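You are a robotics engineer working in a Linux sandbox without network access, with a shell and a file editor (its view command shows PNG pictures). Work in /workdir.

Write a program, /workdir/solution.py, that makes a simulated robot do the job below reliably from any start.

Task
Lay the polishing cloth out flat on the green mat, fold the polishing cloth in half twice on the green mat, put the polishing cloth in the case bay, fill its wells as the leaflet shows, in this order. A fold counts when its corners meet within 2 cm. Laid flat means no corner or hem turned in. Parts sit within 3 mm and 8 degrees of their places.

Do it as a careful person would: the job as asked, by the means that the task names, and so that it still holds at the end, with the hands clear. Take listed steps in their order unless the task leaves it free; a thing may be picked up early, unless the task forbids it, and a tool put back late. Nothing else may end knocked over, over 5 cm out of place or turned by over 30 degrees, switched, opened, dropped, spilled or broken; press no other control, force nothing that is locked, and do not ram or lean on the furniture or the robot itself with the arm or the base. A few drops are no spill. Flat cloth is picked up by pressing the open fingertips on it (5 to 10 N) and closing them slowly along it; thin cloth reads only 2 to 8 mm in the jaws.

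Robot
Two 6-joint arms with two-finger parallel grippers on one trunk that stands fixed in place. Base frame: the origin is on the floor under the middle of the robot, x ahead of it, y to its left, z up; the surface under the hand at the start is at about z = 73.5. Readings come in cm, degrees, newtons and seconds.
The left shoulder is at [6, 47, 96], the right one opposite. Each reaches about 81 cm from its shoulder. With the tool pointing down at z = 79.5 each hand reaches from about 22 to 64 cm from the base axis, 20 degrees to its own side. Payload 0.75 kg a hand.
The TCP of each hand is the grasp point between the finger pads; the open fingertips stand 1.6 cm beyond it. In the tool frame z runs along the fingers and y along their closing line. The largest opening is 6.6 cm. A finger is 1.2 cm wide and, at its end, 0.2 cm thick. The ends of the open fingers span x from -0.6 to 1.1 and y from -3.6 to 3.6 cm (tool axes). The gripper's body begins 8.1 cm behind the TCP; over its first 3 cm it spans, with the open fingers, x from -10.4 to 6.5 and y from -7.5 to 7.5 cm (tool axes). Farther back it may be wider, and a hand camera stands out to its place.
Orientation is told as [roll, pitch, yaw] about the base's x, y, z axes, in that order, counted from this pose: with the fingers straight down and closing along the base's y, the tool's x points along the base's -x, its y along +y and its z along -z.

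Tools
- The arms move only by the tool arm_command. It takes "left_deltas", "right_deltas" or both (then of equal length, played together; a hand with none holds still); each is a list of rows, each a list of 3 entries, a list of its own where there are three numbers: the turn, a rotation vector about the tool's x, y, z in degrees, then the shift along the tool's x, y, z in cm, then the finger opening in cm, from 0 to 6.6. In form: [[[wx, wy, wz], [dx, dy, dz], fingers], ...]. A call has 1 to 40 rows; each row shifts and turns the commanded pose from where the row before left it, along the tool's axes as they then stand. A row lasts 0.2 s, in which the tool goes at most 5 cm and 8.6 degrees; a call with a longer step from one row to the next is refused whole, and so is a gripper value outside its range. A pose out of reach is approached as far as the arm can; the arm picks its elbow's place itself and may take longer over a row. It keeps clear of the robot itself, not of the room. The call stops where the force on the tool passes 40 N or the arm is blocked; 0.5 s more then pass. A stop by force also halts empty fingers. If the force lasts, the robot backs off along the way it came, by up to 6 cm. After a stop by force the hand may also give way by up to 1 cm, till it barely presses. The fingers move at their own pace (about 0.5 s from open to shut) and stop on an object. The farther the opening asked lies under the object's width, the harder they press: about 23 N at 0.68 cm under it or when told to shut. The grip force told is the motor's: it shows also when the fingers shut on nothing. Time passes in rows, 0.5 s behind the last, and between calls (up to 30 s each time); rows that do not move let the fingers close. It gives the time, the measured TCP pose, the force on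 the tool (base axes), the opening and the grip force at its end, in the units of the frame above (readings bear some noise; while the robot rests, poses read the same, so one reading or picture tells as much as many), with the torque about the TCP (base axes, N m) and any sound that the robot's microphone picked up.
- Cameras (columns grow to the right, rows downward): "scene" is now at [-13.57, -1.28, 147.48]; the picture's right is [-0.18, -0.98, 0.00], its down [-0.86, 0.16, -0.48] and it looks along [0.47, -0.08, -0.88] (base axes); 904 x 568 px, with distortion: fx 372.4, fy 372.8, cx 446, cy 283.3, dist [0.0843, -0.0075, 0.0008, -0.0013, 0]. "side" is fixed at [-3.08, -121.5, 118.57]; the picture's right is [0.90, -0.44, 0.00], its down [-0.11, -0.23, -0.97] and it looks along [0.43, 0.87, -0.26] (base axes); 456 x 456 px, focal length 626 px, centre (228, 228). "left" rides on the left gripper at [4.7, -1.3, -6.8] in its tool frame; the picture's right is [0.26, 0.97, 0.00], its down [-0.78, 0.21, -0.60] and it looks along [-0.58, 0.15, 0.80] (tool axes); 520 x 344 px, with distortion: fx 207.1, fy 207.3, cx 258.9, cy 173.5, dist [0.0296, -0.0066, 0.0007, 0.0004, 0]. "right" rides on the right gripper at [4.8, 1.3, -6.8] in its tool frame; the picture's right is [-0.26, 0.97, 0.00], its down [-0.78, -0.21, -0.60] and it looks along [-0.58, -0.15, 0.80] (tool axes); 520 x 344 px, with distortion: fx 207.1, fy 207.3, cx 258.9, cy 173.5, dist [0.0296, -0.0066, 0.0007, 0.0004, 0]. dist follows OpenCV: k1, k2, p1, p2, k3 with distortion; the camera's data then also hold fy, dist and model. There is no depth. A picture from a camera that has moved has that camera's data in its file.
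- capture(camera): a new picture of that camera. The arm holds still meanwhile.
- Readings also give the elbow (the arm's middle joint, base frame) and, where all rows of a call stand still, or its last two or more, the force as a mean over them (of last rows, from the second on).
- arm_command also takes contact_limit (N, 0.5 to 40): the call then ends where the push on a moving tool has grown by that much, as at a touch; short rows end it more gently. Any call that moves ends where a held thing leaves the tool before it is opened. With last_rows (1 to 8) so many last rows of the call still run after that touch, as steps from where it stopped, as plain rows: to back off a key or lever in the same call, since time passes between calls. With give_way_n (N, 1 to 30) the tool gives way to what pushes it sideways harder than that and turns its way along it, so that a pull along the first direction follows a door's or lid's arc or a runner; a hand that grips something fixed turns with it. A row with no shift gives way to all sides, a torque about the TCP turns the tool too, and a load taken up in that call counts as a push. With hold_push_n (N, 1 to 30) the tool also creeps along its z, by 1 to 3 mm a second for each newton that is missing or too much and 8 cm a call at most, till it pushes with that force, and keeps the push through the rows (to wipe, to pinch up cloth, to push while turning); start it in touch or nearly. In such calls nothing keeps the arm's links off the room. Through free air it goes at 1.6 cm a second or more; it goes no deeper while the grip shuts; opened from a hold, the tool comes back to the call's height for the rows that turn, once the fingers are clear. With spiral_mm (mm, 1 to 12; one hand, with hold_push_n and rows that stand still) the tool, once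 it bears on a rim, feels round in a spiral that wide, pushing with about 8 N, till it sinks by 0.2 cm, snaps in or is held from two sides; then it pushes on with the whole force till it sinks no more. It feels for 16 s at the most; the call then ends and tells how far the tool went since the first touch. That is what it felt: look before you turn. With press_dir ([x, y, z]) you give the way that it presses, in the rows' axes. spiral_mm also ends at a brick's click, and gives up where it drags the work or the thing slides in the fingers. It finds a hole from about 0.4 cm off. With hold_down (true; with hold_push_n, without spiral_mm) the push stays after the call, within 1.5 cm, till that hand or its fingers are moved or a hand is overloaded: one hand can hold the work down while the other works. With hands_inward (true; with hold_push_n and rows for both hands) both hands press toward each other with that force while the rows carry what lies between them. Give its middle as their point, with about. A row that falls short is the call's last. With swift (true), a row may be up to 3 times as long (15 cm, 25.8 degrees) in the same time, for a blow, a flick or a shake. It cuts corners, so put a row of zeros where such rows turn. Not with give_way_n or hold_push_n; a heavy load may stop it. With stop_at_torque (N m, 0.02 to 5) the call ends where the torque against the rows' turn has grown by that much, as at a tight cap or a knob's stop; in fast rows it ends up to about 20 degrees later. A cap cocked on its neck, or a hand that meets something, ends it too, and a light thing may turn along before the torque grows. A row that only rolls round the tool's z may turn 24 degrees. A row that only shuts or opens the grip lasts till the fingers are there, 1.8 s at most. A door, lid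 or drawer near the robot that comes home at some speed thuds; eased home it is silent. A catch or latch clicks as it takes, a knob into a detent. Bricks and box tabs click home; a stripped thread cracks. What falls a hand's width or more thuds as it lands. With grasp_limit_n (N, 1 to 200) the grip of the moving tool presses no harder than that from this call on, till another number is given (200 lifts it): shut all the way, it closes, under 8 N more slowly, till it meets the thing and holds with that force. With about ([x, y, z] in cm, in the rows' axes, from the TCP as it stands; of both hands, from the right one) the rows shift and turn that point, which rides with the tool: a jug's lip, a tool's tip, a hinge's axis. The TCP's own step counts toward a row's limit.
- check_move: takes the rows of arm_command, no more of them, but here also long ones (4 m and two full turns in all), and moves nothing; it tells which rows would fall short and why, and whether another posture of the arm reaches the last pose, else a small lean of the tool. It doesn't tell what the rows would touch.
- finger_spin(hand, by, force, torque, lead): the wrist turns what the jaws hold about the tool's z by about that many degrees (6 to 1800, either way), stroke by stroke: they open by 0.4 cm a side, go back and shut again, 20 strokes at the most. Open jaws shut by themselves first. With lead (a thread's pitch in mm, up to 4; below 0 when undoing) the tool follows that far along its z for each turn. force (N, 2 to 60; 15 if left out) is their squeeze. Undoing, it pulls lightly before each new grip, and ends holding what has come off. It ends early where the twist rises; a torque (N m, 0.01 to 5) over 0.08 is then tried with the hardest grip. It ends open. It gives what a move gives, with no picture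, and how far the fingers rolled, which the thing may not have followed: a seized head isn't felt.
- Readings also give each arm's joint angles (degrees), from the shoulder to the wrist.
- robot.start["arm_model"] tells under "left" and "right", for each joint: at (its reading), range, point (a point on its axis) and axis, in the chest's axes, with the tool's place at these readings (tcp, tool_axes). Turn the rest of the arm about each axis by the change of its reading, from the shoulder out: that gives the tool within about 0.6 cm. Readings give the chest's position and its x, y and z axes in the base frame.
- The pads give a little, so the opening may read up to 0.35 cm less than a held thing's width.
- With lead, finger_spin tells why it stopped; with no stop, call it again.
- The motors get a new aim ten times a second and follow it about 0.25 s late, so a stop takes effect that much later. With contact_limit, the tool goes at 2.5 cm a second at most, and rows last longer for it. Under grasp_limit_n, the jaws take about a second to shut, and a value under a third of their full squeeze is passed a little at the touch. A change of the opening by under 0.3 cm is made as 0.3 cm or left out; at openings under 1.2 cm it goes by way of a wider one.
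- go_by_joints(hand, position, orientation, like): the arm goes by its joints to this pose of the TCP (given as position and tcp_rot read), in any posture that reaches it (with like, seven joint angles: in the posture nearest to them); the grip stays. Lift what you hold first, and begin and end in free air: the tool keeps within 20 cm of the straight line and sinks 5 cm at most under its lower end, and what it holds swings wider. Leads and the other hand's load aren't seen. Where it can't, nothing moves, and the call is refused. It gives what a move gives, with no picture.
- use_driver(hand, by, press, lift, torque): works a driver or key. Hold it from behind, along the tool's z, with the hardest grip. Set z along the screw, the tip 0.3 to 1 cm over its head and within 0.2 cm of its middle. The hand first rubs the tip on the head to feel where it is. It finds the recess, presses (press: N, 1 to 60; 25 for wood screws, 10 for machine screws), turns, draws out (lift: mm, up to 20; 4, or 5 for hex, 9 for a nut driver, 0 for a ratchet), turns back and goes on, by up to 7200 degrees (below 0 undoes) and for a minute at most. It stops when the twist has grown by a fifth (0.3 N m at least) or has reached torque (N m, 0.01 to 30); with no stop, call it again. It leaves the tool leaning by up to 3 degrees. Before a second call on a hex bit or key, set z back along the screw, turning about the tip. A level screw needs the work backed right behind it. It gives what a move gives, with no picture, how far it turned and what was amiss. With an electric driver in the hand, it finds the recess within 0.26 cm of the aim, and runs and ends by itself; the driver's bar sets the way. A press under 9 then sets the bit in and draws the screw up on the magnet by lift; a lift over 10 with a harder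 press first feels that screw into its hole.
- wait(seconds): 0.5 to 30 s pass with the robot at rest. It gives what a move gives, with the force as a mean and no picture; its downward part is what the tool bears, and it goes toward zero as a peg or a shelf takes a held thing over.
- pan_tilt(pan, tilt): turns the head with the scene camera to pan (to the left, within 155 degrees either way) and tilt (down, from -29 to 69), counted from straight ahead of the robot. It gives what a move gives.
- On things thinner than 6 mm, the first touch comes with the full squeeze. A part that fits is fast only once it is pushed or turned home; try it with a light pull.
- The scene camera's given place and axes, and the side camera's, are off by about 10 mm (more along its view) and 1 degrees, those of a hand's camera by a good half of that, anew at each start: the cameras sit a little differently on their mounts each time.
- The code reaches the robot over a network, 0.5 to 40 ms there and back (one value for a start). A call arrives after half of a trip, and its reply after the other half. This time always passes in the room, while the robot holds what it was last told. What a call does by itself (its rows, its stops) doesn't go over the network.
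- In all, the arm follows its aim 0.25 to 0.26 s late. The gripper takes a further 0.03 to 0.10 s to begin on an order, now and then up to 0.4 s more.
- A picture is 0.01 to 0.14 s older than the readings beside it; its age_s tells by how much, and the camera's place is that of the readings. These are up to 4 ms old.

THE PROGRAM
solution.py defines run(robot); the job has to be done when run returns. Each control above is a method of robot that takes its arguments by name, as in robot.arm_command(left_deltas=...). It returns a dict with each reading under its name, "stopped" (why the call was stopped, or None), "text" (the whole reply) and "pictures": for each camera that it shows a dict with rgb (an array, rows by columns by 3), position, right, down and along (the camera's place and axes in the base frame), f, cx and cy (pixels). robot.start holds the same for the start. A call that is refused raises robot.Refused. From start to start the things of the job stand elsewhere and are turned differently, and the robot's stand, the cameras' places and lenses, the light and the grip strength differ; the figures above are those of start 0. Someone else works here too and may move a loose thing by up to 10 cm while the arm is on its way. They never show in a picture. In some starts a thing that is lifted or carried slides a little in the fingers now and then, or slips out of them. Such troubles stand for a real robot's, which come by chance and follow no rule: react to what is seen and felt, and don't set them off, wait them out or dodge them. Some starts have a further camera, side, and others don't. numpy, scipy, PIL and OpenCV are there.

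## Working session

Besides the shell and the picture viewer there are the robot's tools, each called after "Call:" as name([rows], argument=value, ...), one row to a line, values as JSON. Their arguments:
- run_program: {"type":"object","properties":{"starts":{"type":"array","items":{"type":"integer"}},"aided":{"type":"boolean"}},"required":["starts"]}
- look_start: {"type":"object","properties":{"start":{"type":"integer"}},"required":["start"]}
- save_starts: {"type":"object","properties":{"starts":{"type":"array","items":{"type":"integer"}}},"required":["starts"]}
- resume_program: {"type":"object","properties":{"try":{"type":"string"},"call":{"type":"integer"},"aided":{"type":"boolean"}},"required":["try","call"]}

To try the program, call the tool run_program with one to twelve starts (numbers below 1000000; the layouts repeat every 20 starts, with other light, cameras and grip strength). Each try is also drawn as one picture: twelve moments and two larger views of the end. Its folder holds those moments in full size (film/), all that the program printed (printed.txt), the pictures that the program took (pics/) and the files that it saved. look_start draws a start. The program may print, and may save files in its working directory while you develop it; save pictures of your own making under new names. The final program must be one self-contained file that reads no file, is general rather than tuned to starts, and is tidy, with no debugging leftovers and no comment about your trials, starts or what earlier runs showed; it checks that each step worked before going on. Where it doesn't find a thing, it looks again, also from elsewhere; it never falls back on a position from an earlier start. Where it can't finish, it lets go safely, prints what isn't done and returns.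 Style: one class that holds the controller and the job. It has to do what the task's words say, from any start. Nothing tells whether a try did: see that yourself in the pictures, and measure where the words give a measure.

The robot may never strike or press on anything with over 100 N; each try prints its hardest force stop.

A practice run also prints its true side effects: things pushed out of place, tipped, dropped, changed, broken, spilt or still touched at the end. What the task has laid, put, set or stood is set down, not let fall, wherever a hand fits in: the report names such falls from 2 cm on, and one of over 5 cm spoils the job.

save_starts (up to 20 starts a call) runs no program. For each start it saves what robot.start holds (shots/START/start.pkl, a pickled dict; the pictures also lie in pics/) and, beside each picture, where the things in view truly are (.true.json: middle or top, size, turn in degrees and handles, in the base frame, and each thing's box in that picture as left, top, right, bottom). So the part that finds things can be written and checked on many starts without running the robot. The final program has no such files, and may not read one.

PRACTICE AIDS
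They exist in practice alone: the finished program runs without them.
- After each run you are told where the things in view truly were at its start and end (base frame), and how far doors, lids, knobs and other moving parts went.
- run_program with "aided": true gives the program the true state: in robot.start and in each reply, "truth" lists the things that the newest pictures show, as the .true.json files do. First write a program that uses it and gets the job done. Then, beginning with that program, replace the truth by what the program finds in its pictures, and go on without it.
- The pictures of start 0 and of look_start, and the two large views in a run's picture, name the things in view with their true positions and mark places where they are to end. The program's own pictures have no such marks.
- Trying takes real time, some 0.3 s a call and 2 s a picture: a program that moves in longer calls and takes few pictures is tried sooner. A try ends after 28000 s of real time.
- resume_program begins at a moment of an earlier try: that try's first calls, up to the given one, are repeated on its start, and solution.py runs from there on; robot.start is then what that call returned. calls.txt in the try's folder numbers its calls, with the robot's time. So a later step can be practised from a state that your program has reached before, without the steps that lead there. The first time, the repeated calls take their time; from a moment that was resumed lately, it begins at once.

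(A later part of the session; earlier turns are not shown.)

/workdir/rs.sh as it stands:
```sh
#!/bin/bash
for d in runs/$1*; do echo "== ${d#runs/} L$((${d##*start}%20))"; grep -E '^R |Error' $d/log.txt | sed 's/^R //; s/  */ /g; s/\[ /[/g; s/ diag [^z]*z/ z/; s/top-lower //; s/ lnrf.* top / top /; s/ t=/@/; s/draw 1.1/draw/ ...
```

```bash
cd /workdir && cat src/45_flat.py src/90_job.py
```

```text
    # ----------------------------------------------------- laying it out flat

    def laying_line(self):
        """The y at which to lay the cloth, and the x up to which the hands then reach its far corners."""
        def rated(y):
            spot = self.corner_spot("right", {"tip": vec(self.mat[0] - 15.5, y - 15.5, MAT_Z), "yaw": 45}, INSET)
            x = self.farthest_hem(y)
            return (abs(y - self.mat[1]) + 4 * max(0, self.mat[0] + 12.5 - x)
                    + (20 if spot is None else abs(wrap(yaw_of(spot[1]) - 45, 180)) / 10)), y, x

        self.line = self.line or min(map(rated, self.mat[1] + np.arange(-2.4, 2.5, 0.8)))[1:]
        return self.line

    def farthest_hem(self, y):
        """The x up to which both hands can stroke out the far corners of a cloth whose middle is at y."""
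        for x in self.mat[0] + np.arange(13, -2, -0.5):
            points = {h: vec(x - 0.9, y + SIDE[h] * (CLOTH / 2 - 0.9), MAT_Z) for h in HANDS}
            if all(self.stroke_between(h, point, point) for h, point in points.items()):
                break
        return x

    def square_corners(self, sight):
        """The corners of a cloth that lies about square: far left, near left, near right, far right."""
        return [self.box_corner(sight, way) for way in (45, 135, 225, 315)]

    def is_flat(self, sight, lenience=0):
        corners = self.square_corners(sight)
        tips = np.array([c["tip"] for c in corners])
        hems = norm(tips - np.roll(tips, 1, 0))
        self.trace("flat? area %.0f hems %s angles %s blunt %s over %.1f" % (sight["area"], hems.round(1), np.round([c["angle"] for c in corners]), np.round([c["blunt"] for c in corners], 1), self.overhang(sight)), [])
        return (sight["area"] > 862 - 15 * lenience and hems.min() > 28.5 - lenience / 2
                and all(60 < c["angle"] < 105 and c["blunt"] < 0.8 for c in corners)
                and self.overhang(sight) < 0.6 + lenience and abs(wrap(heading(tips[0] - tips[1]))) < 15)

    def is_nearly_flat(self, sight, pulled):
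        """Whether pulling the far corners would do: they lie a little short, or the whole cloth lies too near."""
        corners = self.square_corners(sight)
        tips = np.array([c["tip"] for c in corners])
        hanging = tips[:, 0] < self.mat[0] - TABLE_EDGE + 1.5
        if hanging.any() and sight["area"] > max(600, 0.74 * np.prod(sight["sides"])):
            return True
        return (sight["area"] > (0.85 * np.prod(sight["sides"]) if hanging.any() else 740)
                and norm(tips - np.roll(tips, 1, 0))[[0, 2]].min() > 24.5
                and tips[[0, 3], 0].min() > min(self.mat[0] + 3.5, self.laying_line()[1] - 5)
                and all(hanging[i] or self.corner_doubt(corners[i]) < 1.5 for i in (1, 2))
                and all(self.own_doubt(c) < 2.5 and not (pulled and c["angle"] > 105) for c in corners[::3]))

    def held_doubts(self, corner):
        """The doubts with which this corner was taken, if a hand has just let go of it."""
        return [doubt for point, doubt in self.let_go_at if norm((corner["tip"] - point)[:2]) < 3.2]

    def tries_at(self, corner):
        return sum(norm(corner["tip"] - tip) < 1.5 for tip in self.tried)

    def own_doubt(self, corner):
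        """Like corner_doubt, but a good corner stays trusted however the fingers have bent it."""
        return min([self.corner_doubt(corner), 4] + [max(doubt, 0.9) for doubt in self.held_doubts(corner)])

    def drawing_goal(self):
        return vec(np.clip(self.mat[0] - 13, 34, 39), np.clip(self.mat[1] - 12, -5, 4), MAT_Z)

    def drag(self, hand, lift):
        """Bring the held corner down at the drawing goal, so that the cloth trails behind it.

        With lift, the cloth is first hung up and taken out over the mat.
        """
        goal = self.drawing_goal()
        if lift:
            point, yaw, _ = self.station(hand)
            run = self.on_mat(11, TABLE_END - 3) - goal if hand == "left" else vec(17, 14, 0)
            tops = [goal + UP * 36 + run * share for share in np.arange(1, 0, -0.1)]
            top = next((p for p in tops if self.leaning(hand, p + toward(45) * 2, yaw, 30) is not None), tops[-1])
            self.carry([{hand: (at_height(point, MAT_Z + 36), yaw, 0)}, {hand: (top, yaw, 30)}])
        back = heading(self.aim(hand)[0] - goal)
        self.carry([{hand: self.held_station(hand, at_height(goal + toward(back) * gap, z), back)}
                    for gap, z in ((6, MAT_Z + 3), (2.5, MAT_Z + 0.8), (0, MAT_Z + 0.3))])
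        self.trace("dragged", [hand])

    def draw_out(self, sight):
        """Draw the cloth across the mat by one corner, which straightens the hems that meet there.

        Best is a corner that points at the goal from afar, since the rest then stays behind and opens out.
        """
        goal = self.drawing_goal()

        def must_lift(hand, corner):
            way = corner["tip"] - goal
            return hand == "right" or norm(way) < 12 or abs(wrap(heading(way) - corner["yaw"])) > 110

        def cost(option):
            hand, c = option
            place = 5 if must_lift(hand, c) else max(0, (c["tip"] - goal) @ vec(1, 0.8, 0) - 14) / 6
            return min(self.corner_doubt(c), 4) + (hand == "right") + 3 * self.tries_at(c) + place

        options = [(h, c) for c in sight["corners"] for h in HANDS if self.corner_spot(h, c, INSET)]
        if options:
            hand, corner = min(options, key=cost)
            self.trace("draw out %s" % (corner["tip"] - self.mat), [])
            if self.take_corners({hand: corner}):
                self.drag(hand, must_lift(hand, corner))

    def hem_to_take(self, sight, wish, weight):
        """The two corners that look most like the ends of one hem: (cost, corners, way); or None.

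        The way is 1 where the cloth lies ahead of that hem and -1 where behind; one against the wish costs weight.
        """
        options = []
        for left, right in permutations(sight["corners"], 2):
            hem = left["tip"] - right["tip"]
            if norm(hem) < 16 or abs(wrap(heading(hem) - 90)) > 75:
                continue
            line = right["tip"] + hem * np.linspace(0.1, 0.9, 9)[:, None]
            astray = norm(line[:, None] - sight["outline"]).min(1).max()
            way = -np.sign(np.cross(hem, sight["outline"].mean(0) - right["tip"])[2])
            cost = (sum(self.own_doubt(c) + 2 * self.tries_at(c) for c in (left, right)) + astray / 4
                    + max((28.5 - norm(hem)) / 3, min((norm(hem) - 29.5) * 1.2, 5), 0) + weight * (way != wish)
                    + 1.5 * (not self.held_doubts(left) + self.held_doubts(right)))
            options.append((cost, {"left": left, "right": right}, way))
        options.sort(key=lambda option: option[0])
        return next((option for option in options if self.corner_spots(option[1], INSET)), None)

    def hem_stations(self, x, y, height, span, way, least=0):
        """Both hands on a hem that lies across at x, with the cloth toward way (1 ahead, -1 behind)."""
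        return {h: self.held_station(h, vec(x, y + SIDE[h] * span / 2, MAT_Z + height), -SIDE[h] * (90 - 45 * way),
                                     least) for h in HANDS}

    def laying_path(self, span, way):
        """The stations that lay the cloth down from its hanging height, trailing toward way; or None.

        Trailing behind, it is let down beside the table and drawn up over the edge, which smooths it. Trailing
        ahead, it is swung out and drawn a long way, which unrolls whatever is turned under.
        """
        (y, farthest), height, x = self.laying_line(), CLOTH + 4 + 1.5 * way, self.mat[0]
        far, brink = min(x + 10.5, farthest - 2), x - TABLE_EDGE - 4
        near = next(at for at in np.arange(brink + 6.5, x, 0.5)
                    if all(self.leaning(h, vec(at - 0.5, y + SIDE[h] * 14, MAT_Z + 1)) is not None for h in HANDS))
        for short in np.arange(0, 15, 0.5):
            if way < 0:
                steps = ((x - 14, height, 25), (brink, height, 10), (brink, 20, 0), (brink + 12, 10, 0),
                         (far - short - 9, 3.5, 0), (far - short + 0.3, 1.8, 0), (far - short, 0.3, 0))
            else:
                out = x + 15 - short
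                steps = ((out - 12, height, 25), (out, height, 25), (out - 10, 26, 20), (near + 8, 10, 0),
                         (near + 2, 4, 0), (near, 1.2, 0))
            path = [self.hem_stations(at, y + max(0, span - CLOTH) / 2, z, span, way, lean) for at, z, lean in steps]
            if self.ways_along(path[:2], 1) and self.ways_along(path[-2:], 1) and self.ways_along(path, 2):
                return path
        return None

    def lay_out(self, corners, way):
        """Hang the cloth from two corners and lay it down trailing toward way; gives the way it was laid, or 0.

        Where they prove not to be the ends of a hem, it is drawn over the table's edge to bare true corners.
        """
        path = self.take_corners(corners, TIP_INSET) and self.laying_path(CLOTH - 1, way)
        if not path:
            return 0
        x, y, height = (path[0]["left"][0] + path[0]["right"][0]) / 2 - UP * (MAT_Z - 0.5)
        lifted = {h: (point + UP * 4, yaw, lean) for h, (point, yaw, lean) in zip(HANDS, map(self.station, HANDS))}
        gap = min(self.hand_gap() - 0.5, 25.5)
        if not (self.carry([lifted, self.hem_stations(x, y, CLOTH - 7, min(gap, 24), way, 25)], 3.5)
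                and self.carry([self.hem_stations(x, y, height, gap, way, 25)], 1.4)):
            return 0
        span = self.draw_taut(lambda span: self.hem_stations(x, y, height, span, way, 25), gap + 1, 44, 3.45 + 0.35 * way)
        self.trace("hang %.1f way %d" % (span, way), HANDS)
        way = way if 25 < span < 31.5 else -1
        path = self.holds_all() and self.laying_path(span + 0.8, way)
        legs = path and (((path[:3], 3), (path[3:], 2.2)) if way < 0 else ((path[:1], 1), (path[1:3], 4.6), (path[3:], 2.2)))
        if not (legs and all(self.carry(*leg) and self.holds_all() for leg in legs)):
            return 0
        self.trace("laid", HANDS)
        self.let_go(*HANDS, opening=3.6)
        return way

    def stroke_between(self, hand, start, end):
        """How the shut fingertips can stroke the mat from start to end: (start, axes, end); or None."""
        far = max(start, end, key=lambda p: norm(p - self.shoulder[hand])) - UP * 1.2
        out = self.bearing(hand, far)
        for change in sorted(range(-90, 91, 30), key=abs):
            leaning = [turn(toward(out - 90) * lean) @ tool_axes(out + change) for lean in range(0, 47, 3)]
            leaning = [axes for axes in leaning if self.reaches(hand, far, axes, 1.5)]
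            axes = next((axes for margin in (4, 2.5, 1.5) for axes in leaning if self.reaches(hand, far, axes, margin)), None)
            if axes is not None and min(self.clearance(p, axes, 0) for p in (start, end)) > 0.8:
                return start + UP * (0.1 + 0.49 * np.sin(np.radians(lean_of(axes)))), axes, end
        return None

    def corner_stroke(self, hand, corner, goal):
        """The stroke (start, axes, end) that brings a far corner to goal; None if there is none.

        Where the corner is out of reach, the fingertips push it ahead from a place farther back on the side hem.
        """
        for back, short in [(0, 0), (0, 0.4), (0, 0.8)] + [(back, 0.4) for back in np.arange(1.5, 16, 1.5)]:
            inward = -135 * SIDE[hand]
            turned = np.clip(wrap(corner["yaw"] - inward), -5, 5) if back else wrap(corner["yaw"] - inward)
            start = at_height(corner["tip"] + toward(inward + turned) * 1.3 - toward(turned) * back, MAT_Z)
            end = goal + toward(inward) * 1.3 - vec(back + short, 0, 0)
            stroke = self.stroke_between(hand, start, end)
            if stroke is not None:
                return stroke
        return None

    def stroke(self, plan):
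        """Press the shut fingertips on the cloth and slide them along {hand: (start, axes, end)}."""
        self.approach({h: (point + UP * 4.5, axes) for h, (point, axes, _) in plan.items()}, 0)
        self.touch_down({h: plan[h][:2] for h in plan})
        self.correct_touch({h: plan[h][:2] for h in plan}, 0.45)
        self.slide({h: plan[h][2] for h in plan})
        self.lift_off(*plan)

    def pull_corners(self, sight):
        """Stroke the far corners out to where they belong, which draws the whole cloth onto the mat.

        Where that is out of reach, corners that have just been let go are first smoothed as far as the hands get.
        """
        far_left, near_left, near_right, far_right = self.square_corners(sight)
        corners, near = {"left": far_left, "right": far_right}, np.array([near_left["tip"], near_right["tip"]])
        middle = vec(np.clip(near[:, 0].max() + CLOTH + 0.2, self.mat[0] + 12.4, self.mat[0] + 17),
                     np.clip(near[:, 1].mean(), self.mat[1] - 2.4, self.mat[1] + 2), MAT_Z)
        if self.held_doubts(far_right) and self.laying_line()[1] < self.mat[0] + 12:
            middle[:2] = self.laying_line()[::-1]
        self.let_go_at = []

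        def strokes():
            plan = {h: self.corner_stroke(h, corners[h], middle + vec(0, SIDE[h] * (CLOTH / 2 + 0.1), 0)) for h in HANDS}
            return None if None in plan.values() else plan

        plan = strokes()
        if plan is None:
            return
        self.approach({h: (point + UP * 6, axes) for h, (point, axes, _) in plan.items()}, OPEN)
        corners = {h: self.corner_from_hand(h, corners[h]) for h in HANDS}
        plan = None if None in corners.values() else strokes()
        if plan is None:
            return
        self.trace("strokes %s" % [((p - self.mat)[:2].round(1), (e - self.mat)[:2].round(1)) for p, _, e in plan.values()], [])
        self.stroke(plan)

    def spread_sides(self, sight):
        """Stroke the side hems apart a little behind the far corners, which opens the pleats left by the fingers."""
        far_left, near_left, near_right, far_right = (corner["tip"] for corner in self.square_corners(sight))
        edges = {"left": far_left + unit(near_left - far_left) * 6, "right": far_right + unit(near_right - far_right) * 6}
        across = unit(near_left - near_right)

        def strokes():
            plan = {}
            for h, edge in edges.items():
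                start = at_height(edge - across * SIDE[h] * 1.3, MAT_Z)
                end = start + across * (((near_left + near_right) / 2 - start) @ across + SIDE[h] * (CLOTH / 2 - 0.9))
                plan[h] = self.stroke_between(h, start, end)
            return None if None in plan.values() else plan

        plan = strokes()
        if plan is None:
            return
        self.approach({h: (point + UP * 6, axes) for h, (point, axes, _) in plan.items()}, OPEN)
        edges = {h: self.edge_near(self.look_placed(h), edges[h], -across * SIDE[h]) for h in HANDS}
        plan = None if any(edge is None for edge in edges.values()) else strokes()
        if plan is not None:
            self.trace("spread %s" % [((p - self.mat)[:2].round(1), (e - self.mat)[:2].round(1)) for p, _, e in plan.values()], [])
            self.stroke(plan)

    def unfold(self, sight):
        """Hang a folded cloth up by the top layer of its open corner, and draw it out."""
        if self.take_corners({"left": self.box_corner(sight, self.fold_heading + 135)}, 3.2):
            self.drag("left", True)
        self.put_down()

    def lay_flat(self):
        """Lay the cloth out till it is seen to lie flat on the mat; gives that sight, or None."""
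        laid, pulls, spread = 0, 0, False
        for attempt in range(60):
            sight = self.see_cloth()
            if sight is None or self.is_flat(sight, min(0.5 * (attempt // 8 + max(0, pulls - 1)), 1.5)):
                return sight
            if pulls < 3 and self.is_nearly_flat(sight, pulls):
                if laid and not spread and min(c["angle"] for c in self.square_corners(sight)[::3]) < 77:
                    spread = True
                    self.spread_sides(sight)
                else:
                    pulls += 1
                    self.pull_corners(sight)
                continue
            hem = self.hem_to_take(sight, -laid or -1, 6 if laid else 2)
            self.trace("hem %s" % (hem and (round(hem[0], 1), hem[2]),), [])
            laid, pulls, spread = 0, 0, False
            if hem and hem[0] < (13 if self.tried else 2.5):
                laid = self.lay_out(*hem[1:])
            else:
                self.draw_out(sight)
            self.put_down()
        return None

    # ---------------------------------------------------------------- the job

    @staticmethod
    def is_strip(sight):
        return 410 < sight["area"] < 464 and sight["sides"][0] < 16.3 and 28.5 < sight["sides"][1] < 31.2

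    @staticmethod
    def is_square(sight, lenience=0):
        """Whether the twice folded cloth has the outline that it has only where its corners meet."""
        return (212 - 4 * lenience < sight["area"] < 245 and sight["sides"][1] < 16.1 + 0.3 * lenience
                and sight["waves"] < 1.7 + 0.5 * lenience)

    def cloth_in_bay(self):
        if not self.survey():
            return False
        bay = self.in_case(*BAY[:2], FLOOR_Z)
        outline = self.cloth_outline(self.look("scene"), bay, FLOOR_Z + 0.6)
        if outline is None:
            return False
        local = (outline[0] - bay) @ self.case_axes
        area = cv2.contourArea(local[:, :2].astype(np.float32))
        self.trace("R in bay: area %.0f from %s to %s" % (area, local.min(0)[:2], local.max(0)[:2]), [])
        return area > 120 and np.percentile(np.abs(local[:, :2]).max(1), 90) < 10.4

    def attempt(self, step, sight):
        """Do one step with the cloth, lay down what is still held and look at the outcome."""
        step(sight)
        self.put_down()
        return self.see_cloth()

    def do_cloth(self):
        """Lay the cloth flat, fold it twice and stow it; what goes wrong is tried again, if need be from the start."""
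        for count in range(7):
            sight = self.lay_flat()
            if sight is None:
                return False
            self.done, self.fold_heading = [STEPS[0]], -90
            sight = self.attempt(self.fold_once, sight)
            for _ in range(4):
                if sight and self.is_strip(sight):
                    sight = self.attempt(self.fold_again, sight)
            for _ in range(3):
                if sight and self.is_square(sight, count // 2):
                    self.done = STEPS[:2]
                    sight = self.attempt(self.stow_cloth, sight)
                    if self.cloth_in_bay():
                        self.done = STEPS[:3]
                        return True
            if sight and 0.75 * np.prod(sight["sides"]) < sight["area"] < 500:
                self.unfold(sight)
        return False

    def fill_well(self, name):
        for _ in range(4):
            if self.survey() and name in self.places and self.take_part(name) and self.insert_part(name):
                self.seated.append(name)
                return True
            if self.held:
                return False
        return False

    def work(self):
        self.park()
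        if not (self.calibrate_head() and all(map(self.calibrate_arm, HANDS)) and self.survey()):
            return
        if not self.do_cloth():
            return
        for name in PARTS:
            if not self.fill_well(name):
                return
```

```bash
cd /workdir && cat src/50_fold.py
```

```text
    # --------------------------------------------------------------- folding

    RIN = 0.35

    def level_spot(self, hand, point, yaw, least=0, skew=0, margin=2.4):
        """A pose on the mat with level fingertips, or None.

        It leans along its yaw as the reach needs, and turns up to skew away from the shoulder where that helps.
        """
        options = []
        for change in np.arange(0, skew + 1, 10):
            turned = yaw + change * np.sign(wrap(self.bearing(hand, point) - yaw))
            for lean in range(least, 43, 2):
                spot = at_height(point, MAT_Z + 0.1 + 0.49 * np.sin(np.radians(lean))), tool_axes(turned, lean)
                if self.reaches(hand, spot[0] - UP * 1.2, spot[1], margin):
                    if self.clearance(*spot, 4.8) > 0.6:
                        options.append((lean + change, spot))
                    break
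        return min(options, key=lambda option: option[0])[1] if options else None

    def look_placed(self, hand):
        """A hand's picture, with the arm's error learnt anew from the mat's edges in it."""
        camera = self.look(hand)
        change, seen = self.fit_camera(camera, self.mat_edges(), (12, 5, 2), vec(0.5, 0.5, 0.4, 1.5, 1.5, 1.5))
        if np.sort(seen.reshape(4, -1).sum(1))[1] >= 5:
            self.note_arm_error(hand, camera["read"], self.pose_behind(self.moved(camera, change)))
        return self.mounted(camera, self.true_pose(hand, *camera["read"]))

    def edge_middle(self, camera, middle, inward):
        """The middle of a full-length edge of the cloth, as this camera shows it near middle; or None.

        What the edge lacks of its length lies in waves, most of them in its far half.
        """
        outline = self.cloth_outline(camera)
        if outline is None:
            return None
        along = np.cross(UP, inward)
        along *= np.sign(along[0])
        u, v = ((outline[0][outline[1]] - middle) @ axis for axis in (along, inward))
        near = v[(abs(u) < 3) & (abs(v) < 3)]
        if len(near) < 8:
            return None
        v = v - np.median(near)
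        ends = [u[(abs(u - end * CLOTH / 2) < 3) & (v > 1.2) & (v < 4.5)] for end in (1, -1)]
        if min(len(end) for end in ends) < 6:
            return None
        far, close = (np.median(end) for end in ends)
        self.trace("edge %.2f" % (far - close), [])
        slack = max(0, CLOTH + 0.2 - (far - close))
        return middle + along * ((far + close) / 2 + slack * 0.3) + inward * np.median(near)

    def ridge_stations(self, centre, across, span, height, least=0):
        """Both hands facing each other on a ridge that runs from right to left with the heading across."""
        return {h: self.held_station(h, at_height(centre + toward(across) * SIDE[h] * span / 2, MAT_Z + height),
                                     across + 90 + 90 * SIDE[h], least) for h in HANDS}

    def edge_near(self, camera, point, inward):
        """The point moved along inward onto the cloth's edge, as this camera shows it; or None."""
        outline = self.cloth_outline(camera, point)
        if outline is None:
            return None
        u, v = ((outline[0][outline[1]] - point) @ axis for axis in (np.cross(UP, inward), inward))
        near = v[(abs(u) < 3) & (abs(v) < 2.5)]
        return point + inward * np.median(near) if len(near) >= 8 else None

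    def bare_band(self, camera, hem, across):
        """How far the upper hem lies back from the lower one: it shows as a faint step from dark to light."""
        back, aside = np.meshgrid(np.arange(0.2, 3.2, 0.05), np.arange(-1.5, 1.6, 0.1))
        points = hem - across * back[..., None] + np.cross(UP, across) * aside[..., None]
        light = np.log(self.sample(camera["rgb"], self.project(camera, points)) @ vec(1, 0.5, 0) + 5).mean(0)
        steps = light[4:] - light[:-4]
        return back[0, 1 + (steps - np.convolve(steps, np.ones(21) / 21, "same")).argmax()]

    def ridge_path(self, end, across, span, way, least):
        """The stations that hang a doubled cloth up by its ridge, swing it out and lay it, the ridge at end."""
        return [self.ridge_stations(end - toward(way) * back, across, span, height, least)
                for back, height in ((13, 17), (19, 15.5), (11, 8.3), (5, 3.5), (0, 1.2))]

    def strip_spots(self, hem, fold, far):
        """Where to take the once folded cloth, with the hand far on the lower hem and the other one near the fold.

        Gives (effort, {hand: spot}); the effort is endless where the hands do not get there together.
        """
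        across, near = heading(hem - fold), OTHER[far]
        first = self.level_spot(far, hem - toward(across) * 0.1, across, 0, 0, 1.7)
        options = [(np.inf, None)]
        for skew in (0, 10, 20, 30, 45) if first else ():
            for least in range(18, 43, 4):
                second = self.level_spot(near, fold + toward(across) * self.RIN, across - SIDE[near] * skew, least, 0, 1.7)
                apart = self.hands_apart(first, second) if second else 0
                if apart > 2:
                    effort = lean_of(first[1]) + skew + lean_of(second[1]) / 2 + 12 * max(0, 3 - apart) + 8 * (far == "right")
                    options.append((effort, {far: first, near: second}))
        return min(options, key=lambda option: option[0])

    def take_sides(self, sight):
        """Pinch the flat cloth at the middles of its side hems; True if both hold."""
        middles = {h: (self.box_corner(sight, 45 * SIDE[h])["tip"] + self.box_corner(sight, 135 * SIDE[h])["tip"]) / 2
                   for h in HANDS}
        inward = {h: unit(middles[OTHER[h]] - middles[h]) for h in HANDS}
        for force in (15, 17):
            self.approach({h: (p + UP * 14, self.leaning(h, p + UP * 14, heading(inward[h]))) for h, p in middles.items()}, OPEN)
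            spots = {}
            for h in middles:
                middle = self.edge_middle(self.look_placed(h), middles[h], inward[h])
                middle = middles[h] if middle is None else middle
                spots[h] = self.level_spot(h, middle + inward[h] * 1.2, heading(inward[h]) - 13, 0, 30)
                self.grip_turn[h] = 0
            if None in spots.values():
                return False
            self.approach({h: (point + UP * 4, axes) for h, (point, axes) in spots.items()}, 4.8)
            if self.pinch(spots, force):
                return True
            middles = {h: middles[h] for h in HANDS if not self.holds(h)}
        return False

    def fold_once(self, sight):
        """Lift the flat cloth by the middles of its side hems and lay it down doubled; True if it was laid."""
        if not self.take_sides(sight):
            return False
        left, right = (self.pose(h)[0] for h in HANDS)
        span, centre, across = self.hand_gap(), (left + right) / 2, left - right

        def path(end, span):
            stations = self.ridge_path(end, 90, span, 180, 20)
            return stations[:-1] + [self.ridge_stations(end, 90, span, 1.0)]

        def cost(end):
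            effort = min(self.strip_spots(end + vec(13.8, 0, 0), end - vec(1.4, 0, 0), h)[0] for h in HANDS)
            off = abs(end[1] - self.mat[1])
            return min(effort, 200) + off + max(0, off - 3) * 8 + 40 * max(0, 1 - self.room_along(path(end, span + 0.5)))

        end = min((vec(max(self.mat[0] - 16.6, 32), self.mat[1] + y, MAT_Z) for y in (-3.6, -3, -2, -1, 0, 1, 2, 3, 3.6)), key=cost)
        self.trace("strip at %s cost %.0f" % (end - self.mat, cost(end)), [])
        if not self.carry([self.ridge_stations(centre, heading(across), span, z) for z in (8, 17)] + path(end, span)[:1], 1.7):
            return False
        span = self.draw_taut(lambda span: path(end, span)[0], span, span + 6, 1.9)
        if not (self.holds_all() and self.carry(path(end, span)[1:], 3.5)):
            return False
        self.trace("laid", HANDS)
        self.let_go(*HANDS)
        return True

    def take_strip(self, sight):
        """Pinch the once folded cloth across its middle; gives the heading from its fold to its hems, or None.

        A pinch takes one layer only, so the upper hem is first stroked back to bare the lower one, on which it rides.
        """
        hem, fold = ((self.box_corner(sight, way)["tip"] + self.box_corner(sight, -way)["tip"]) / 2 for way in (45, 135))
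        across, far = unit(hem - fold), min(HANDS, key=lambda h: self.strip_spots(hem, fold, h)[0])
        near, spots = OTHER[far], self.strip_spots(hem, fold, far)[1]
        if spots is None:
            return None

        def hover(hand, height, back=0.0, aside=0.0, opening=None):
            point = spots[hand][0] + UP * height - across * back + np.cross(UP, across) * SIDE[hand] * aside
            return {hand: (point, spots[hand][1], opening)}

        self.approach({h: hover(h, 13, 5)[h][:2] for h in HANDS}, OPEN)
        for h in HANDS:
            self.look_placed(h)
        self.trace("far %s scene %s %s" % (far, hem - self.mat, fold - self.mat), [])
        bare = 0
        for _ in range(3):
            self.play(self.route([{**hover(far, 4, bare + 1.3, 0, 4.6), **hover(near, 7, 3, 11, 4.3)}], 3))
            self.touch_down({far: hover(far, 0, bare + 1.3)[far][:2]})
            self.slide({far: self.pose(far)[0] - across * (1.85 - bare * 0.7)})
            self.lift_off(far)
            self.play(self.route([hover(far, 4, opening=4.3)] * 3, 3))
            camera = self.look(far)
            hem = self.edge_near(camera, hem, across)
            if hem is None:
                return None
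            bare = self.bare_band(camera, hem, across)
            self.trace("R bare %.2f" % bare, [])
            if bare > 0.85:
                break
        self.play(self.route([hover(near, 4)] * 3, 3))
        fold = self.edge_near(self.look(near), fold, across)
        if fold is None:
            return None
        spots = self.strip_spots(hem, fold, far)[1] or spots
        self.trace("hem %s fold %s width %.2f" % (hem - self.mat, fold - self.mat, (hem - fold) @ across), [])
        if not self.pinch(spots, 13, 0.2):
            again = {h: spot for h, spot in spots.items() if not self.holds(h)}
            self.play(self.route([{h: (point + UP * 4, axes, 4.3) for h, (point, axes) in again.items()}] * 3, 3))
            hem = self.edge_near(self.look(far), hem, across) if far in again else None
            if hem is not None:
                again[far] = (at_height(hem - across * 0.25, spots[far][0][2]), spots[far][1])
            if not self.pinch(again, 15, 0.2):
                return None
        return heading(across) if self.holds_all() else None

    def fold_again(self, sight):
        """Hang the once folded cloth up by its middle and lay it down with the new fold toward the case."""
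        taken = self.take_strip(sight)
        if taken is None:
            return False
        held = {h: self.aim(h) for h in HANDS}
        middle = (held["left"][0] + held["right"][0]) / 2
        self.trace("apart %.1f" % self.hands_apart(held["left"], held["right"]), HANDS)

        def poses(centre, across, z, wish=0):
            rotation, way = turn(UP * (across - taken)), {}
            for h, (point, axes) in held.items():
                point = at_height(centre, MAT_Z + z) + rotation @ at_height(point - middle, 0)
                rolls = sorted(range(-45, 46, 3), key=lambda roll: abs(roll - wish))
                rolled = (turn(toward(across) * roll) @ rotation @ axes for roll in rolls)
                way[h] = (point, next((axes for axes in rolled if self.reaches(h, point, axes, 1.7)), None), None)
            return way

        def possible(ways):
            return all(all(way[h][1] is not None for h in HANDS) and self.hands_apart(*(way[h][:2] for h in HANDS)) > 1
                       for way in ways)

        def path(end, across):
            return [poses(end + toward(across + 90) * back, across, z, ROLL * share)
                    for back, z, share in ((13, 18.5, 0), (18, 16.5, 0), (10.5, 8.3, 0.5), (5, 3.5, 1), (0, 1.4, 1))]

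        def cost(place):
            end, across = place
            square = np.array([end + toward(across) * side + toward(across + 90) * back for side in (-8, 8) for back in (-0.5, 15.2)])
            if np.abs((square - self.mat) @ self.mat_axes)[:, :2].max() > MAT / 2 - 0.2:
                return np.inf
            last = poses(end, across, 1.4, ROLL)
            if not possible([last]) or self.level_spot("right", end + toward(across + 90) * 1.5, across, 0, 10) is None:
                return np.inf
            room = min(self.clearance(*last[h][:2], 3) for h in HANDS)
            rolls = [rotvec(last[h][1] @ (turn(UP * (across - taken)) @ held[h][1]).T) @ toward(across) for h in HANDS]
            self.rolls = rolls
            return (abs(across) / 10 + (ROLL - min(rolls)) / 4
                    - (end - self.mat) @ vec(0.4, 0.1, 0) + 40 * max(0, 1 - room))

        places = [(self.on_mat(x, y), across) for x in np.arange(-9, 1, 1.5) for y in range(-14, 3, 2) for across in (-15, 0, 15, 30, 45)]
        place = next((place for place in sorted(places, key=cost) if cost(place) < np.inf and possible(path(*place))), None)
        if place is None:
            return False
        ways, hung = path(*place), poses(middle, taken, 17.5)
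        self.trace("R square at %s %d cost %.0f rolls %s" % (place[0] - self.mat, place[1], cost(place), np.round(self.rolls)), [])
        if not self.play(self.route([poses(middle, taken, 8), hung], 1.5)):
            return False
        self.across = taken
        self.peek('hung')
        if not (self.play(self.route(ways[:1], 2)) and self.holds_all() and self.play(self.route(ways[1:], 3))):
            return False
        for _ in range(2):
            self.steer({h: ways[-1][h][:2] for h in HANDS})
        self.across = place[1]
        self.trace("laid", HANDS)
        self.peek('laid')
        self.let_go(*HANDS, opening=1.4, away=toward(place[1] - 90) * 2.3 + UP * 0.8)
        self.fold_heading = place[1] - 90
        return True

    def stow_cloth(self, sight):
        """Pinch the folded cloth's last fold and draw it over the case's rim into the bay."""
        if not (self.survey() and self.place_by_case()):
            return False
        hand, bay = "right", self.in_case(*BAY[:2])
        case_error = self.arm_errors[hand][-1]
        ends = [self.box_corner(sight, self.fold_heading + way)["tip"] for way in (45, -45)]
        middle, yaw = (ends[0] + ends[1]) / 2, heading(ends[0] - ends[1])
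        inward = toward(yaw + 90)
        spot = self.level_spot(hand, middle + inward * 0.7, yaw, 0, 10)
        if spot is None:
            return False
        self.approach({hand: (middle + UP * 7, spot[1])}, OPEN)
        for bite in (2.0, 2.4, 2.8):
            middle = self.edge_near(self.look_placed(hand), middle, inward)
            spot = None if middle is None else self.level_spot(hand, middle + inward * (bite - 0.6) / 2, yaw, 0, 10)
            if spot is None:
                return False
            self.approach({hand: (spot[0] + UP * 4.5, spot[1])}, bite + 0.6)
            if self.pinch({hand: spot}, 15):
                break
            self.approach({hand: (middle + UP * 7, spot[1])}, OPEN)
        else:
            return False
        self.grip_turn[hand] = yaw_of(spot[1]) - heading(inward)
        self.arm_errors[hand].append(case_error)
        tail, stations = middle + inward * 11, []
        for x, y, z in ((4.5, 14, 4.5), (3.5, 7, 4.5), (1.8, 0, 4.5), (1.2, -4, 3), (1, -6.8, 2)):
            point = at_height(bay + vec(x, y, 0), MAT_Z + z)
            while self.leaning(hand, point - UP, None) is None or lean_of(self.leaning(hand, point - UP, None)) > 40:
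                point = point - toward(self.bearing(hand, point)) * 0.5
            tail = point + unit(at_height(tail - point, 0)) * 11
            stations.append({hand: self.held_station(hand, point, heading(tail - point))})
        if not self.carry(stations, 1.5):
            return False
        self.steer({hand: (point, self.aim(hand)[1])})
        self.trace("laid", [hand])
        self.let_go(hand, opening=3)
        return True
```

```bash
cd /workdir && (START=120 timeout 300 python3 mock.py 102_start500 0,1,2,4,4,5,6,6 2>&1 | tail -20 | cut -c1-220); tail -5 tmp/mock/log.txt | cut -c1-200
```

```text
345 calls; 120 lines
Traceback (most recent call last):
  File "<string>", line 59, in run
  File "/workdir/tmp/all.py", line 2054, in work
    if not self.do_cloth():
           ~~~~~~~~~~~~~^^
  File "<string>", line 49, in do_cloth
  File "/workdir/tmp/all.py", line 1274, in lay_flat
    sight = self.see_cloth()
  File "<string>", line 9, in see_cloth
RuntimeError: time


  File "/workdir/tmp/all.py", line 1274, in lay_flat
    sight = self.see_cloth()
  File "<string>", line 9, in see_cloth
RuntimeError: time
```

```bash
cd /workdir && sed -n 1,80p mock.py; ls runs | tail -14; ./rs.sh 104 200
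```

```text
"""Smoke-test robot: ideal arms, pictures made from saved scene snapshots. usage: Mock(run, state, [snap indices]); job = mock_job(...)"""
import pickle,os,numpy as np,cv2
import dev
from dev import *
from builtins import print
class Refused(Exception): pass
class Mock:
    Refused=Refused
    def __init__(s,run,snaps,job):
        s.snaps=[pickle.load(open(f'/workdir/runs/{run}/snap_{k:02d}.pkl','rb')) for k in snaps]; s.i=0; s.job=job
        s.start=pickle.load(open('/workdir/shots/0/start.pkl','rb')); s.cmd={h:job.read_tcp(h) for h in HANDS}; s.op={h:OPEN for h in HANDS}; s.t=0; s.n=0
        s.hand={h:job.camera_of(s.start['pictures'][h]) for h in HANDS}; s.held={h:0.2 for h in HANDS}
    def read(s):
        s.n+=1; r={'clock':round(s.t,1),'stopped':None,'text':'','pictures':{}}
        if s.n>4000: raise RuntimeError('endless')
        for h in HANDS:
            p,R=s.cmd[h]; tip=s.job.true_pose(h,p+R@TIP,R)[0]; d=max(0,MAT_Z+0.1-tip[2]); p=p+UP*d
            o=HANDS[h=='left']; gap=s.cmd[h][0]-s.cmd[o][0]
            if s.op[h]==0==s.op[o] and norm(gap)>28: p=p-unit(gap)*(norm(gap)-28)/2
            r[h+'_position']=p.tolist(); r[h+'_tcp_rot']=rpy(R).tolist(); r[h+'_ft_force']=[0,0,round(12*d,1)]; r[h+'_opening']=max(s.op[h],s.held[h]); r[h+'_grip_force']=0; r[h+'_joint angles']=[0]*7
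        return r
    def arm_command(s,**k):
        for h in HANDS:
            rows=k.get(h+'_deltas',[]); assert len(rows)<=40
            for w,d,o in rows:
                assert norm(np.array(d))<=5.001 and norm(np.array(w))<=8.6 and 0<=o<=6.6,(w,d,o)
                p,R=s.cmd[h]; s.cmd[h]=(p+R@d,R@turn(w))
                if s.op[h]==0 and o>0 and (h=='right' or s.op['right']>0): s.i=min(s.i+1,len(s.snaps)-1)
                s.op[h]=o
        s.t+=1; return s.read()
    def check_move(s,**k): return dict(s.read(),text='all rows reach')
    def pan_tilt(s,**k): return s.read()
    def wait(s,**k): return s.read()
    def capture(s,camera):
        tag,cam,mat,_,c,t=s.snaps[s.i]; J=s.job
        if camera=='scene': k=dict(cam); k=dict(k,at=k['at']-J.head_error[:3],axes=turn(-J.head_error[3:])@k['axes']); rgb=cam['rgb']
        elif camera=='side': raise Refused()
        else:
            r=s.read(); p=np.array(r[camera+'_position']); R=s.cmd[camera][1]; tip=p+R@TIP; k=dict(s.hand[camera],name=camera)
            true=J.mounted(k,J.true_pose(camera,tip,R)); y,x=np.mgrid[:344,:520]
            P=J.on_plane(true,np.c_[x.ravel(),y.ravel()],73.8); rgb=J.sample(cam['rgb'].astype(np.float32),J.project(cam,P).reshape(344,520,2))
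            o,A=J.told_mount[camera]; k=dict(k,at=tip+R@o,axes=R@A)
        L=k['lens']; r=s.read(); r['truth']=[t,{'name':'green mat','top':J.mat.tolist()}] if t else []
        if t and c is not None: r['truth'][0]=dict(t,own_corners=c.tolist())
        r['pictures']={camera:dict(rgb=rgb/J.gains[camera],position=k['at'],right=k['axes'][:,0],down=k['axes'][:,1],along=k['axes'][:,2],f=L[0,0],fy=L[1,1],cx=L[0,2],cy=L[1,2],dist=k['dist'])}
        return r
def mock_job(run,snaps):
    class R: start=pickle.load(open('/workdir/shots/0/start.pkl','rb')); Refused=Refused
    fresh=Dev(R); s=Dev.restore(R,run,snaps[0]); s.__dict__=dict(fresh.__dict__,**s.__dict__); s.let_go_at=[]; s.k=0
    s.robot=Spy(Mock(run,snaps,s)); s.setup=lambda:None; s.calibrate_head=lambda:True; s.calibrate_arm=lambda h:True
    os.makedirs('/workdir/tmp/mock',exist_ok=True); os.chdir('/workdir/tmp/mock'); os.system('rm -f /workdir/tmp/mock/*'); return s
if __name__=='__main__':
    import sys
    run,snaps=sys.argv[1],[int(k) for k in sys.argv[2].split(',')]
    s=mock_job(run,snaps); ns={}; exec(open('/workdir/solution.py').read(),ns); ns['Dev']=lambda robot:s; ns['run'](None)
    log=open('log.txt').read(); print(s.robot.n,'calls;',len(log.splitlines()),'lines'); print(log[log.index('Traceback'):][-900:] if 'Traceback' in log else 'no traceback')
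103_start535
103_start537
104_start540
104_start541
104_start542
104_start544
104_start546
104_start547
104_start548
104_start550
104_start552
104_start553
104_start555
104_start556
== 104_start540 L0
draw; A@96/30.6; pull; flat True a873 top 0.5 over -0.6 #3; fold_once True a445 [15.1 30.5] w0.5@162; fold1 left [0. 0.3 0.4] right [0.3 -0.3 0.6] hem [-3.3 0.5 0.3] sides [15.1 30.5] #4
fold_again True a227 [15.4 15.4] w1.4@212
square along [0.2 -0.5 0.5 -0.2] out [0.5 -0.1 -0.9 0.6] z [0.5 0.3 0.1 0.7] SPREAD 1.81 #5
stow_cloth True None@247
bay True [4. 6.7] z [0.7 0.4 0.1 0.9] SPREAD 1.30
stops: force 0 left 0 short 0
== 104_start541 L1
draw; A@95/28.2; pull; pull; pull; B@230/29.5; B@274/27.9; B-fail@307/28.4;  if s.robot.clock>s.LIMIT and len(s.done)<1: raise RuntimeError('time')
RuntimeError: time
stops: force 0 left 1 short 0
== 104_start542 L2
draw; A@106/29.0; pull; flat True a863 top 1.4 over -0.5 #3; fold_once True a445 [15.3 30.3] w0.5@171; fold1 left [0. 0.5 0.6] right [0.3 -0.5 0.2] hem [-0.5 -2. 0.3] sides [15.3 30.3] #4
fold_again True a231 [15.5 15.8] w1.2@223
square along [0.5 -0.5 -0.1 0. ] out [0.6 -0.3 -0.9 0.6] z [0.4 0.2 0.1 1. ] SPREAD 1.69 #5
stow_cloth True None@260
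bay True [3.9 7.3] z [0.5 0.3 0.1 0.9] SPREAD 0.96
stops: force 0 left 0 short 0
== 104_start544 L4
draw; A@97/28.2; pull; flat True a869 top 1.2 over -1.0 #3; fold_once True a442 [15.2 30.3] w0.6@167; fold1 left [0. 0.3 0.1] right [0.1 -0.2 0.8] hem [-3.7 3.2 0.3] sides [15.2 30.3] #4
fold_again True a229 [15.8 16.7] w3.5@224
square along [0.9 -0.6 -0.1 -0.2] out [0.7 -0.3 -1.3 0.8] z [0.2 0.1 0.1 0.3] SPREAD 2.28 #5
stow_cloth True None@258
bay True [4.7 8.2] z [0.4 0.2 0.1 0.6] SPREAD 1.81
stops: force 0 left 0 short 0
== 104_start546 L6
draw; A@100/43.0; draw; A@183/30.5; flat True a875 top 2.1 over -0.6 #4; fold_once True a433 [14.7 30.5] w0.7@222; fold1 left [-0.6 0.5 0. ] right [0.3 0.3 0.4] hem [0.2 -0.3 0.3] sides [14.7 30.5] #5
fold_again True a228 [15.2 16.1] w2.7@278
square along [-1.8 -0.1 1.2 0.7] out [0. 0.6 0. -0.7] z [0.6 0.6 0.2 0.1] SPREAD 3.03 #6
stow_cloth True None@338
bay True [4.9 7.2] z [0.2 0.9 0.5 0.1] SPREAD 5.69
stops: force 1 left 1 short 0
== 104_start547 L7
draw; A@92/28.2; pull; pull; flat True a872 top 0.6 over -1.0 #4; fold_once True a445 [15.3 30.2] w0.5@185; fold1 left [0.2 0.2 0.3] right [1.5 -1.6 0.6] hem [-2.7 -1.7 0.3] sides [15.3 30.2] #5
fold_again False a406 [15.4 29.3] w6.5@244
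stops: force 0 left 1 short 0
== 104_start548 L8
draw; A@89/28.0; pull; pull; pull; flat True a865 top 1.4 over -0.6 #5; fold_once True a445 [15.3 30.3] w0.6@208; fold1 left [0. 0.3 0.4] right [0. -0.2 0.9] hem [-1.7 2.4 0.4] sides [15.3 30.3] #6
fold_again True a241 [16. 16.9] w1.8@262
square along [1.4 -1.8 -0.7 1.2] out [-0.9 1.8 0.8 -1.6] z [0.3 0.3 0.1 0.4] SPREAD 4.54 #7
stow_cloth True None@319
bay True [8.4 6.3] z [2. 0.3 0.1 1.4] SPREAD 5.22
stops: force 0 left 0 short 0
== 104_start550 L10
draw; A@96/29.4; pull; flat True a879 top 0.4 over -1.5 #3; fold_once True a445 [15.2 30.3] w0.6@167; fold1 left [-0.1 0.6 0.3] right [0.2 -0.2 0.6] hem [-0.8 -0.9 0.3] sides [15.2 30.3] #4
fold_again True a274 [16.1 22.9] w10.4@233
square along [-3.1 -6.7 2.3 7.5] out [0.2 -2.2 2.6 -0.6] z [1.8 0.2 0.8 0.2] SPREAD 14.28 #5
stow_cloth True None@266
bay True [-0.2 9. ] z [0.3 2.4 0.7 0.1] SPREAD 13.52
stops: force 0 left 1 short 0
== 104_start552 L12
draw; A@99/28.3; pull; flat True a875 top 1.2 over -0.6 #3; fold_once True a447 [15.2 30.4] w0.5@170; fold1 left [0.1 0.3 0.7] right [0.2 -0.3 0.5] hem [-3.4 -1.6 0.4] sides [15.2 30.4] #4
fold_again True a233 [15.4 15.8] w1.0@223
square along [0.3 -0.1 -0. -0.2] out [0.2 -0.3 -0.4 0.4] z [0.4 0.2 0.1 1.1] SPREAD 1.26 #5
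stow_cloth True None@257
bay True [5. 6.9] z [0.4 0.3 0.1 1. ] SPREAD 0.95
stops: force 1 left 0 short 0
== 104_start553 L13
draw; A@96/28.4; pull; pull; flat True a859 top 0.8 over -2.4 #4; fold_once True a439 [15.1 30.3] w0.6@209; fold1 left [0. 0.6 0.1] right [0. -0.1 0.6] hem [-3.5 -3. 0.3] sides [15.1 30.3] #5
fold_again True a257 [17.3 20. ] w7.6@260
square along [-2.7 -10.7 6.6 6.9] out [0.2 -1.5 0.4 0.9] z [0.1 0.1 0.1 0.3] SPREAD 17.74 #6
stow_cloth True None@297
bay False [1. 9.3] z [1.8 2.7 0.4 0.6] SPREAD 16.60
stops: force 0 left 1 short 0
== 104_start555 L15
draw; A@96/27.7; pull; B@196/26.0; pull; pull; pull; B@334/26.2;  if s.robot.clock>s.LIMIT and len(s.done)<1: raise RuntimeError('time')
RuntimeError: time
stops: force 1 left 0 short 0
== 104_start556 L16
draw; A@91/28.0; pull; pull; B@194/29.8; pull; pull; pull; A@310/26.1;  if s.robot.clock>s.LIMIT and len(s.done)<1: raise RuntimeError('time')
RuntimeError: time
stops: force 2 left 0 short 0
```

```bash
cd /workdir && (START=552 timeout 300 python3 mock.py 104_start552 3,4,4,4,5,5,6,6 2>&1 | tail -12 | cut -c1-220); grep -a "^R\|R " tmp/mock/log.txt | cut -c1-160 | tail -20
```

```text
119 calls; 40 lines
no traceback
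R flat True a875 lnrf [29.7 29.1 29.4 29.5] diag [41.4 41.8] z [0.5 0.1 0.2 0.4] top 1.2 over -0.6 #0
R fold_once True a447 [15.2 30.4] w0.5 t=30
R fold1 top-lower left [0.1 0.3 0.7] right [ 0.2 -0.3  0.5] hem [-3.4 -1.6  0.4] sides [15.2 30.4] #1
[54] R bare 0.25 t=46
[70] R bare 0.25 t=61
[86] R bare 0.25 t=76
[103] R square at [-1.54 -1.97  0.  ] 45 cost 14 rolls [ 0. 33.] t=90
R fold_again True a447 [15.2 30.4] w0.5 t=99
R square along [ 10.1 -10.2 -10.2  10.3] out [ 10.4 -10.3 -10.7  10.6] z [0.1 0.1 0.6 0.8] SPREAD 29.60 #2
```

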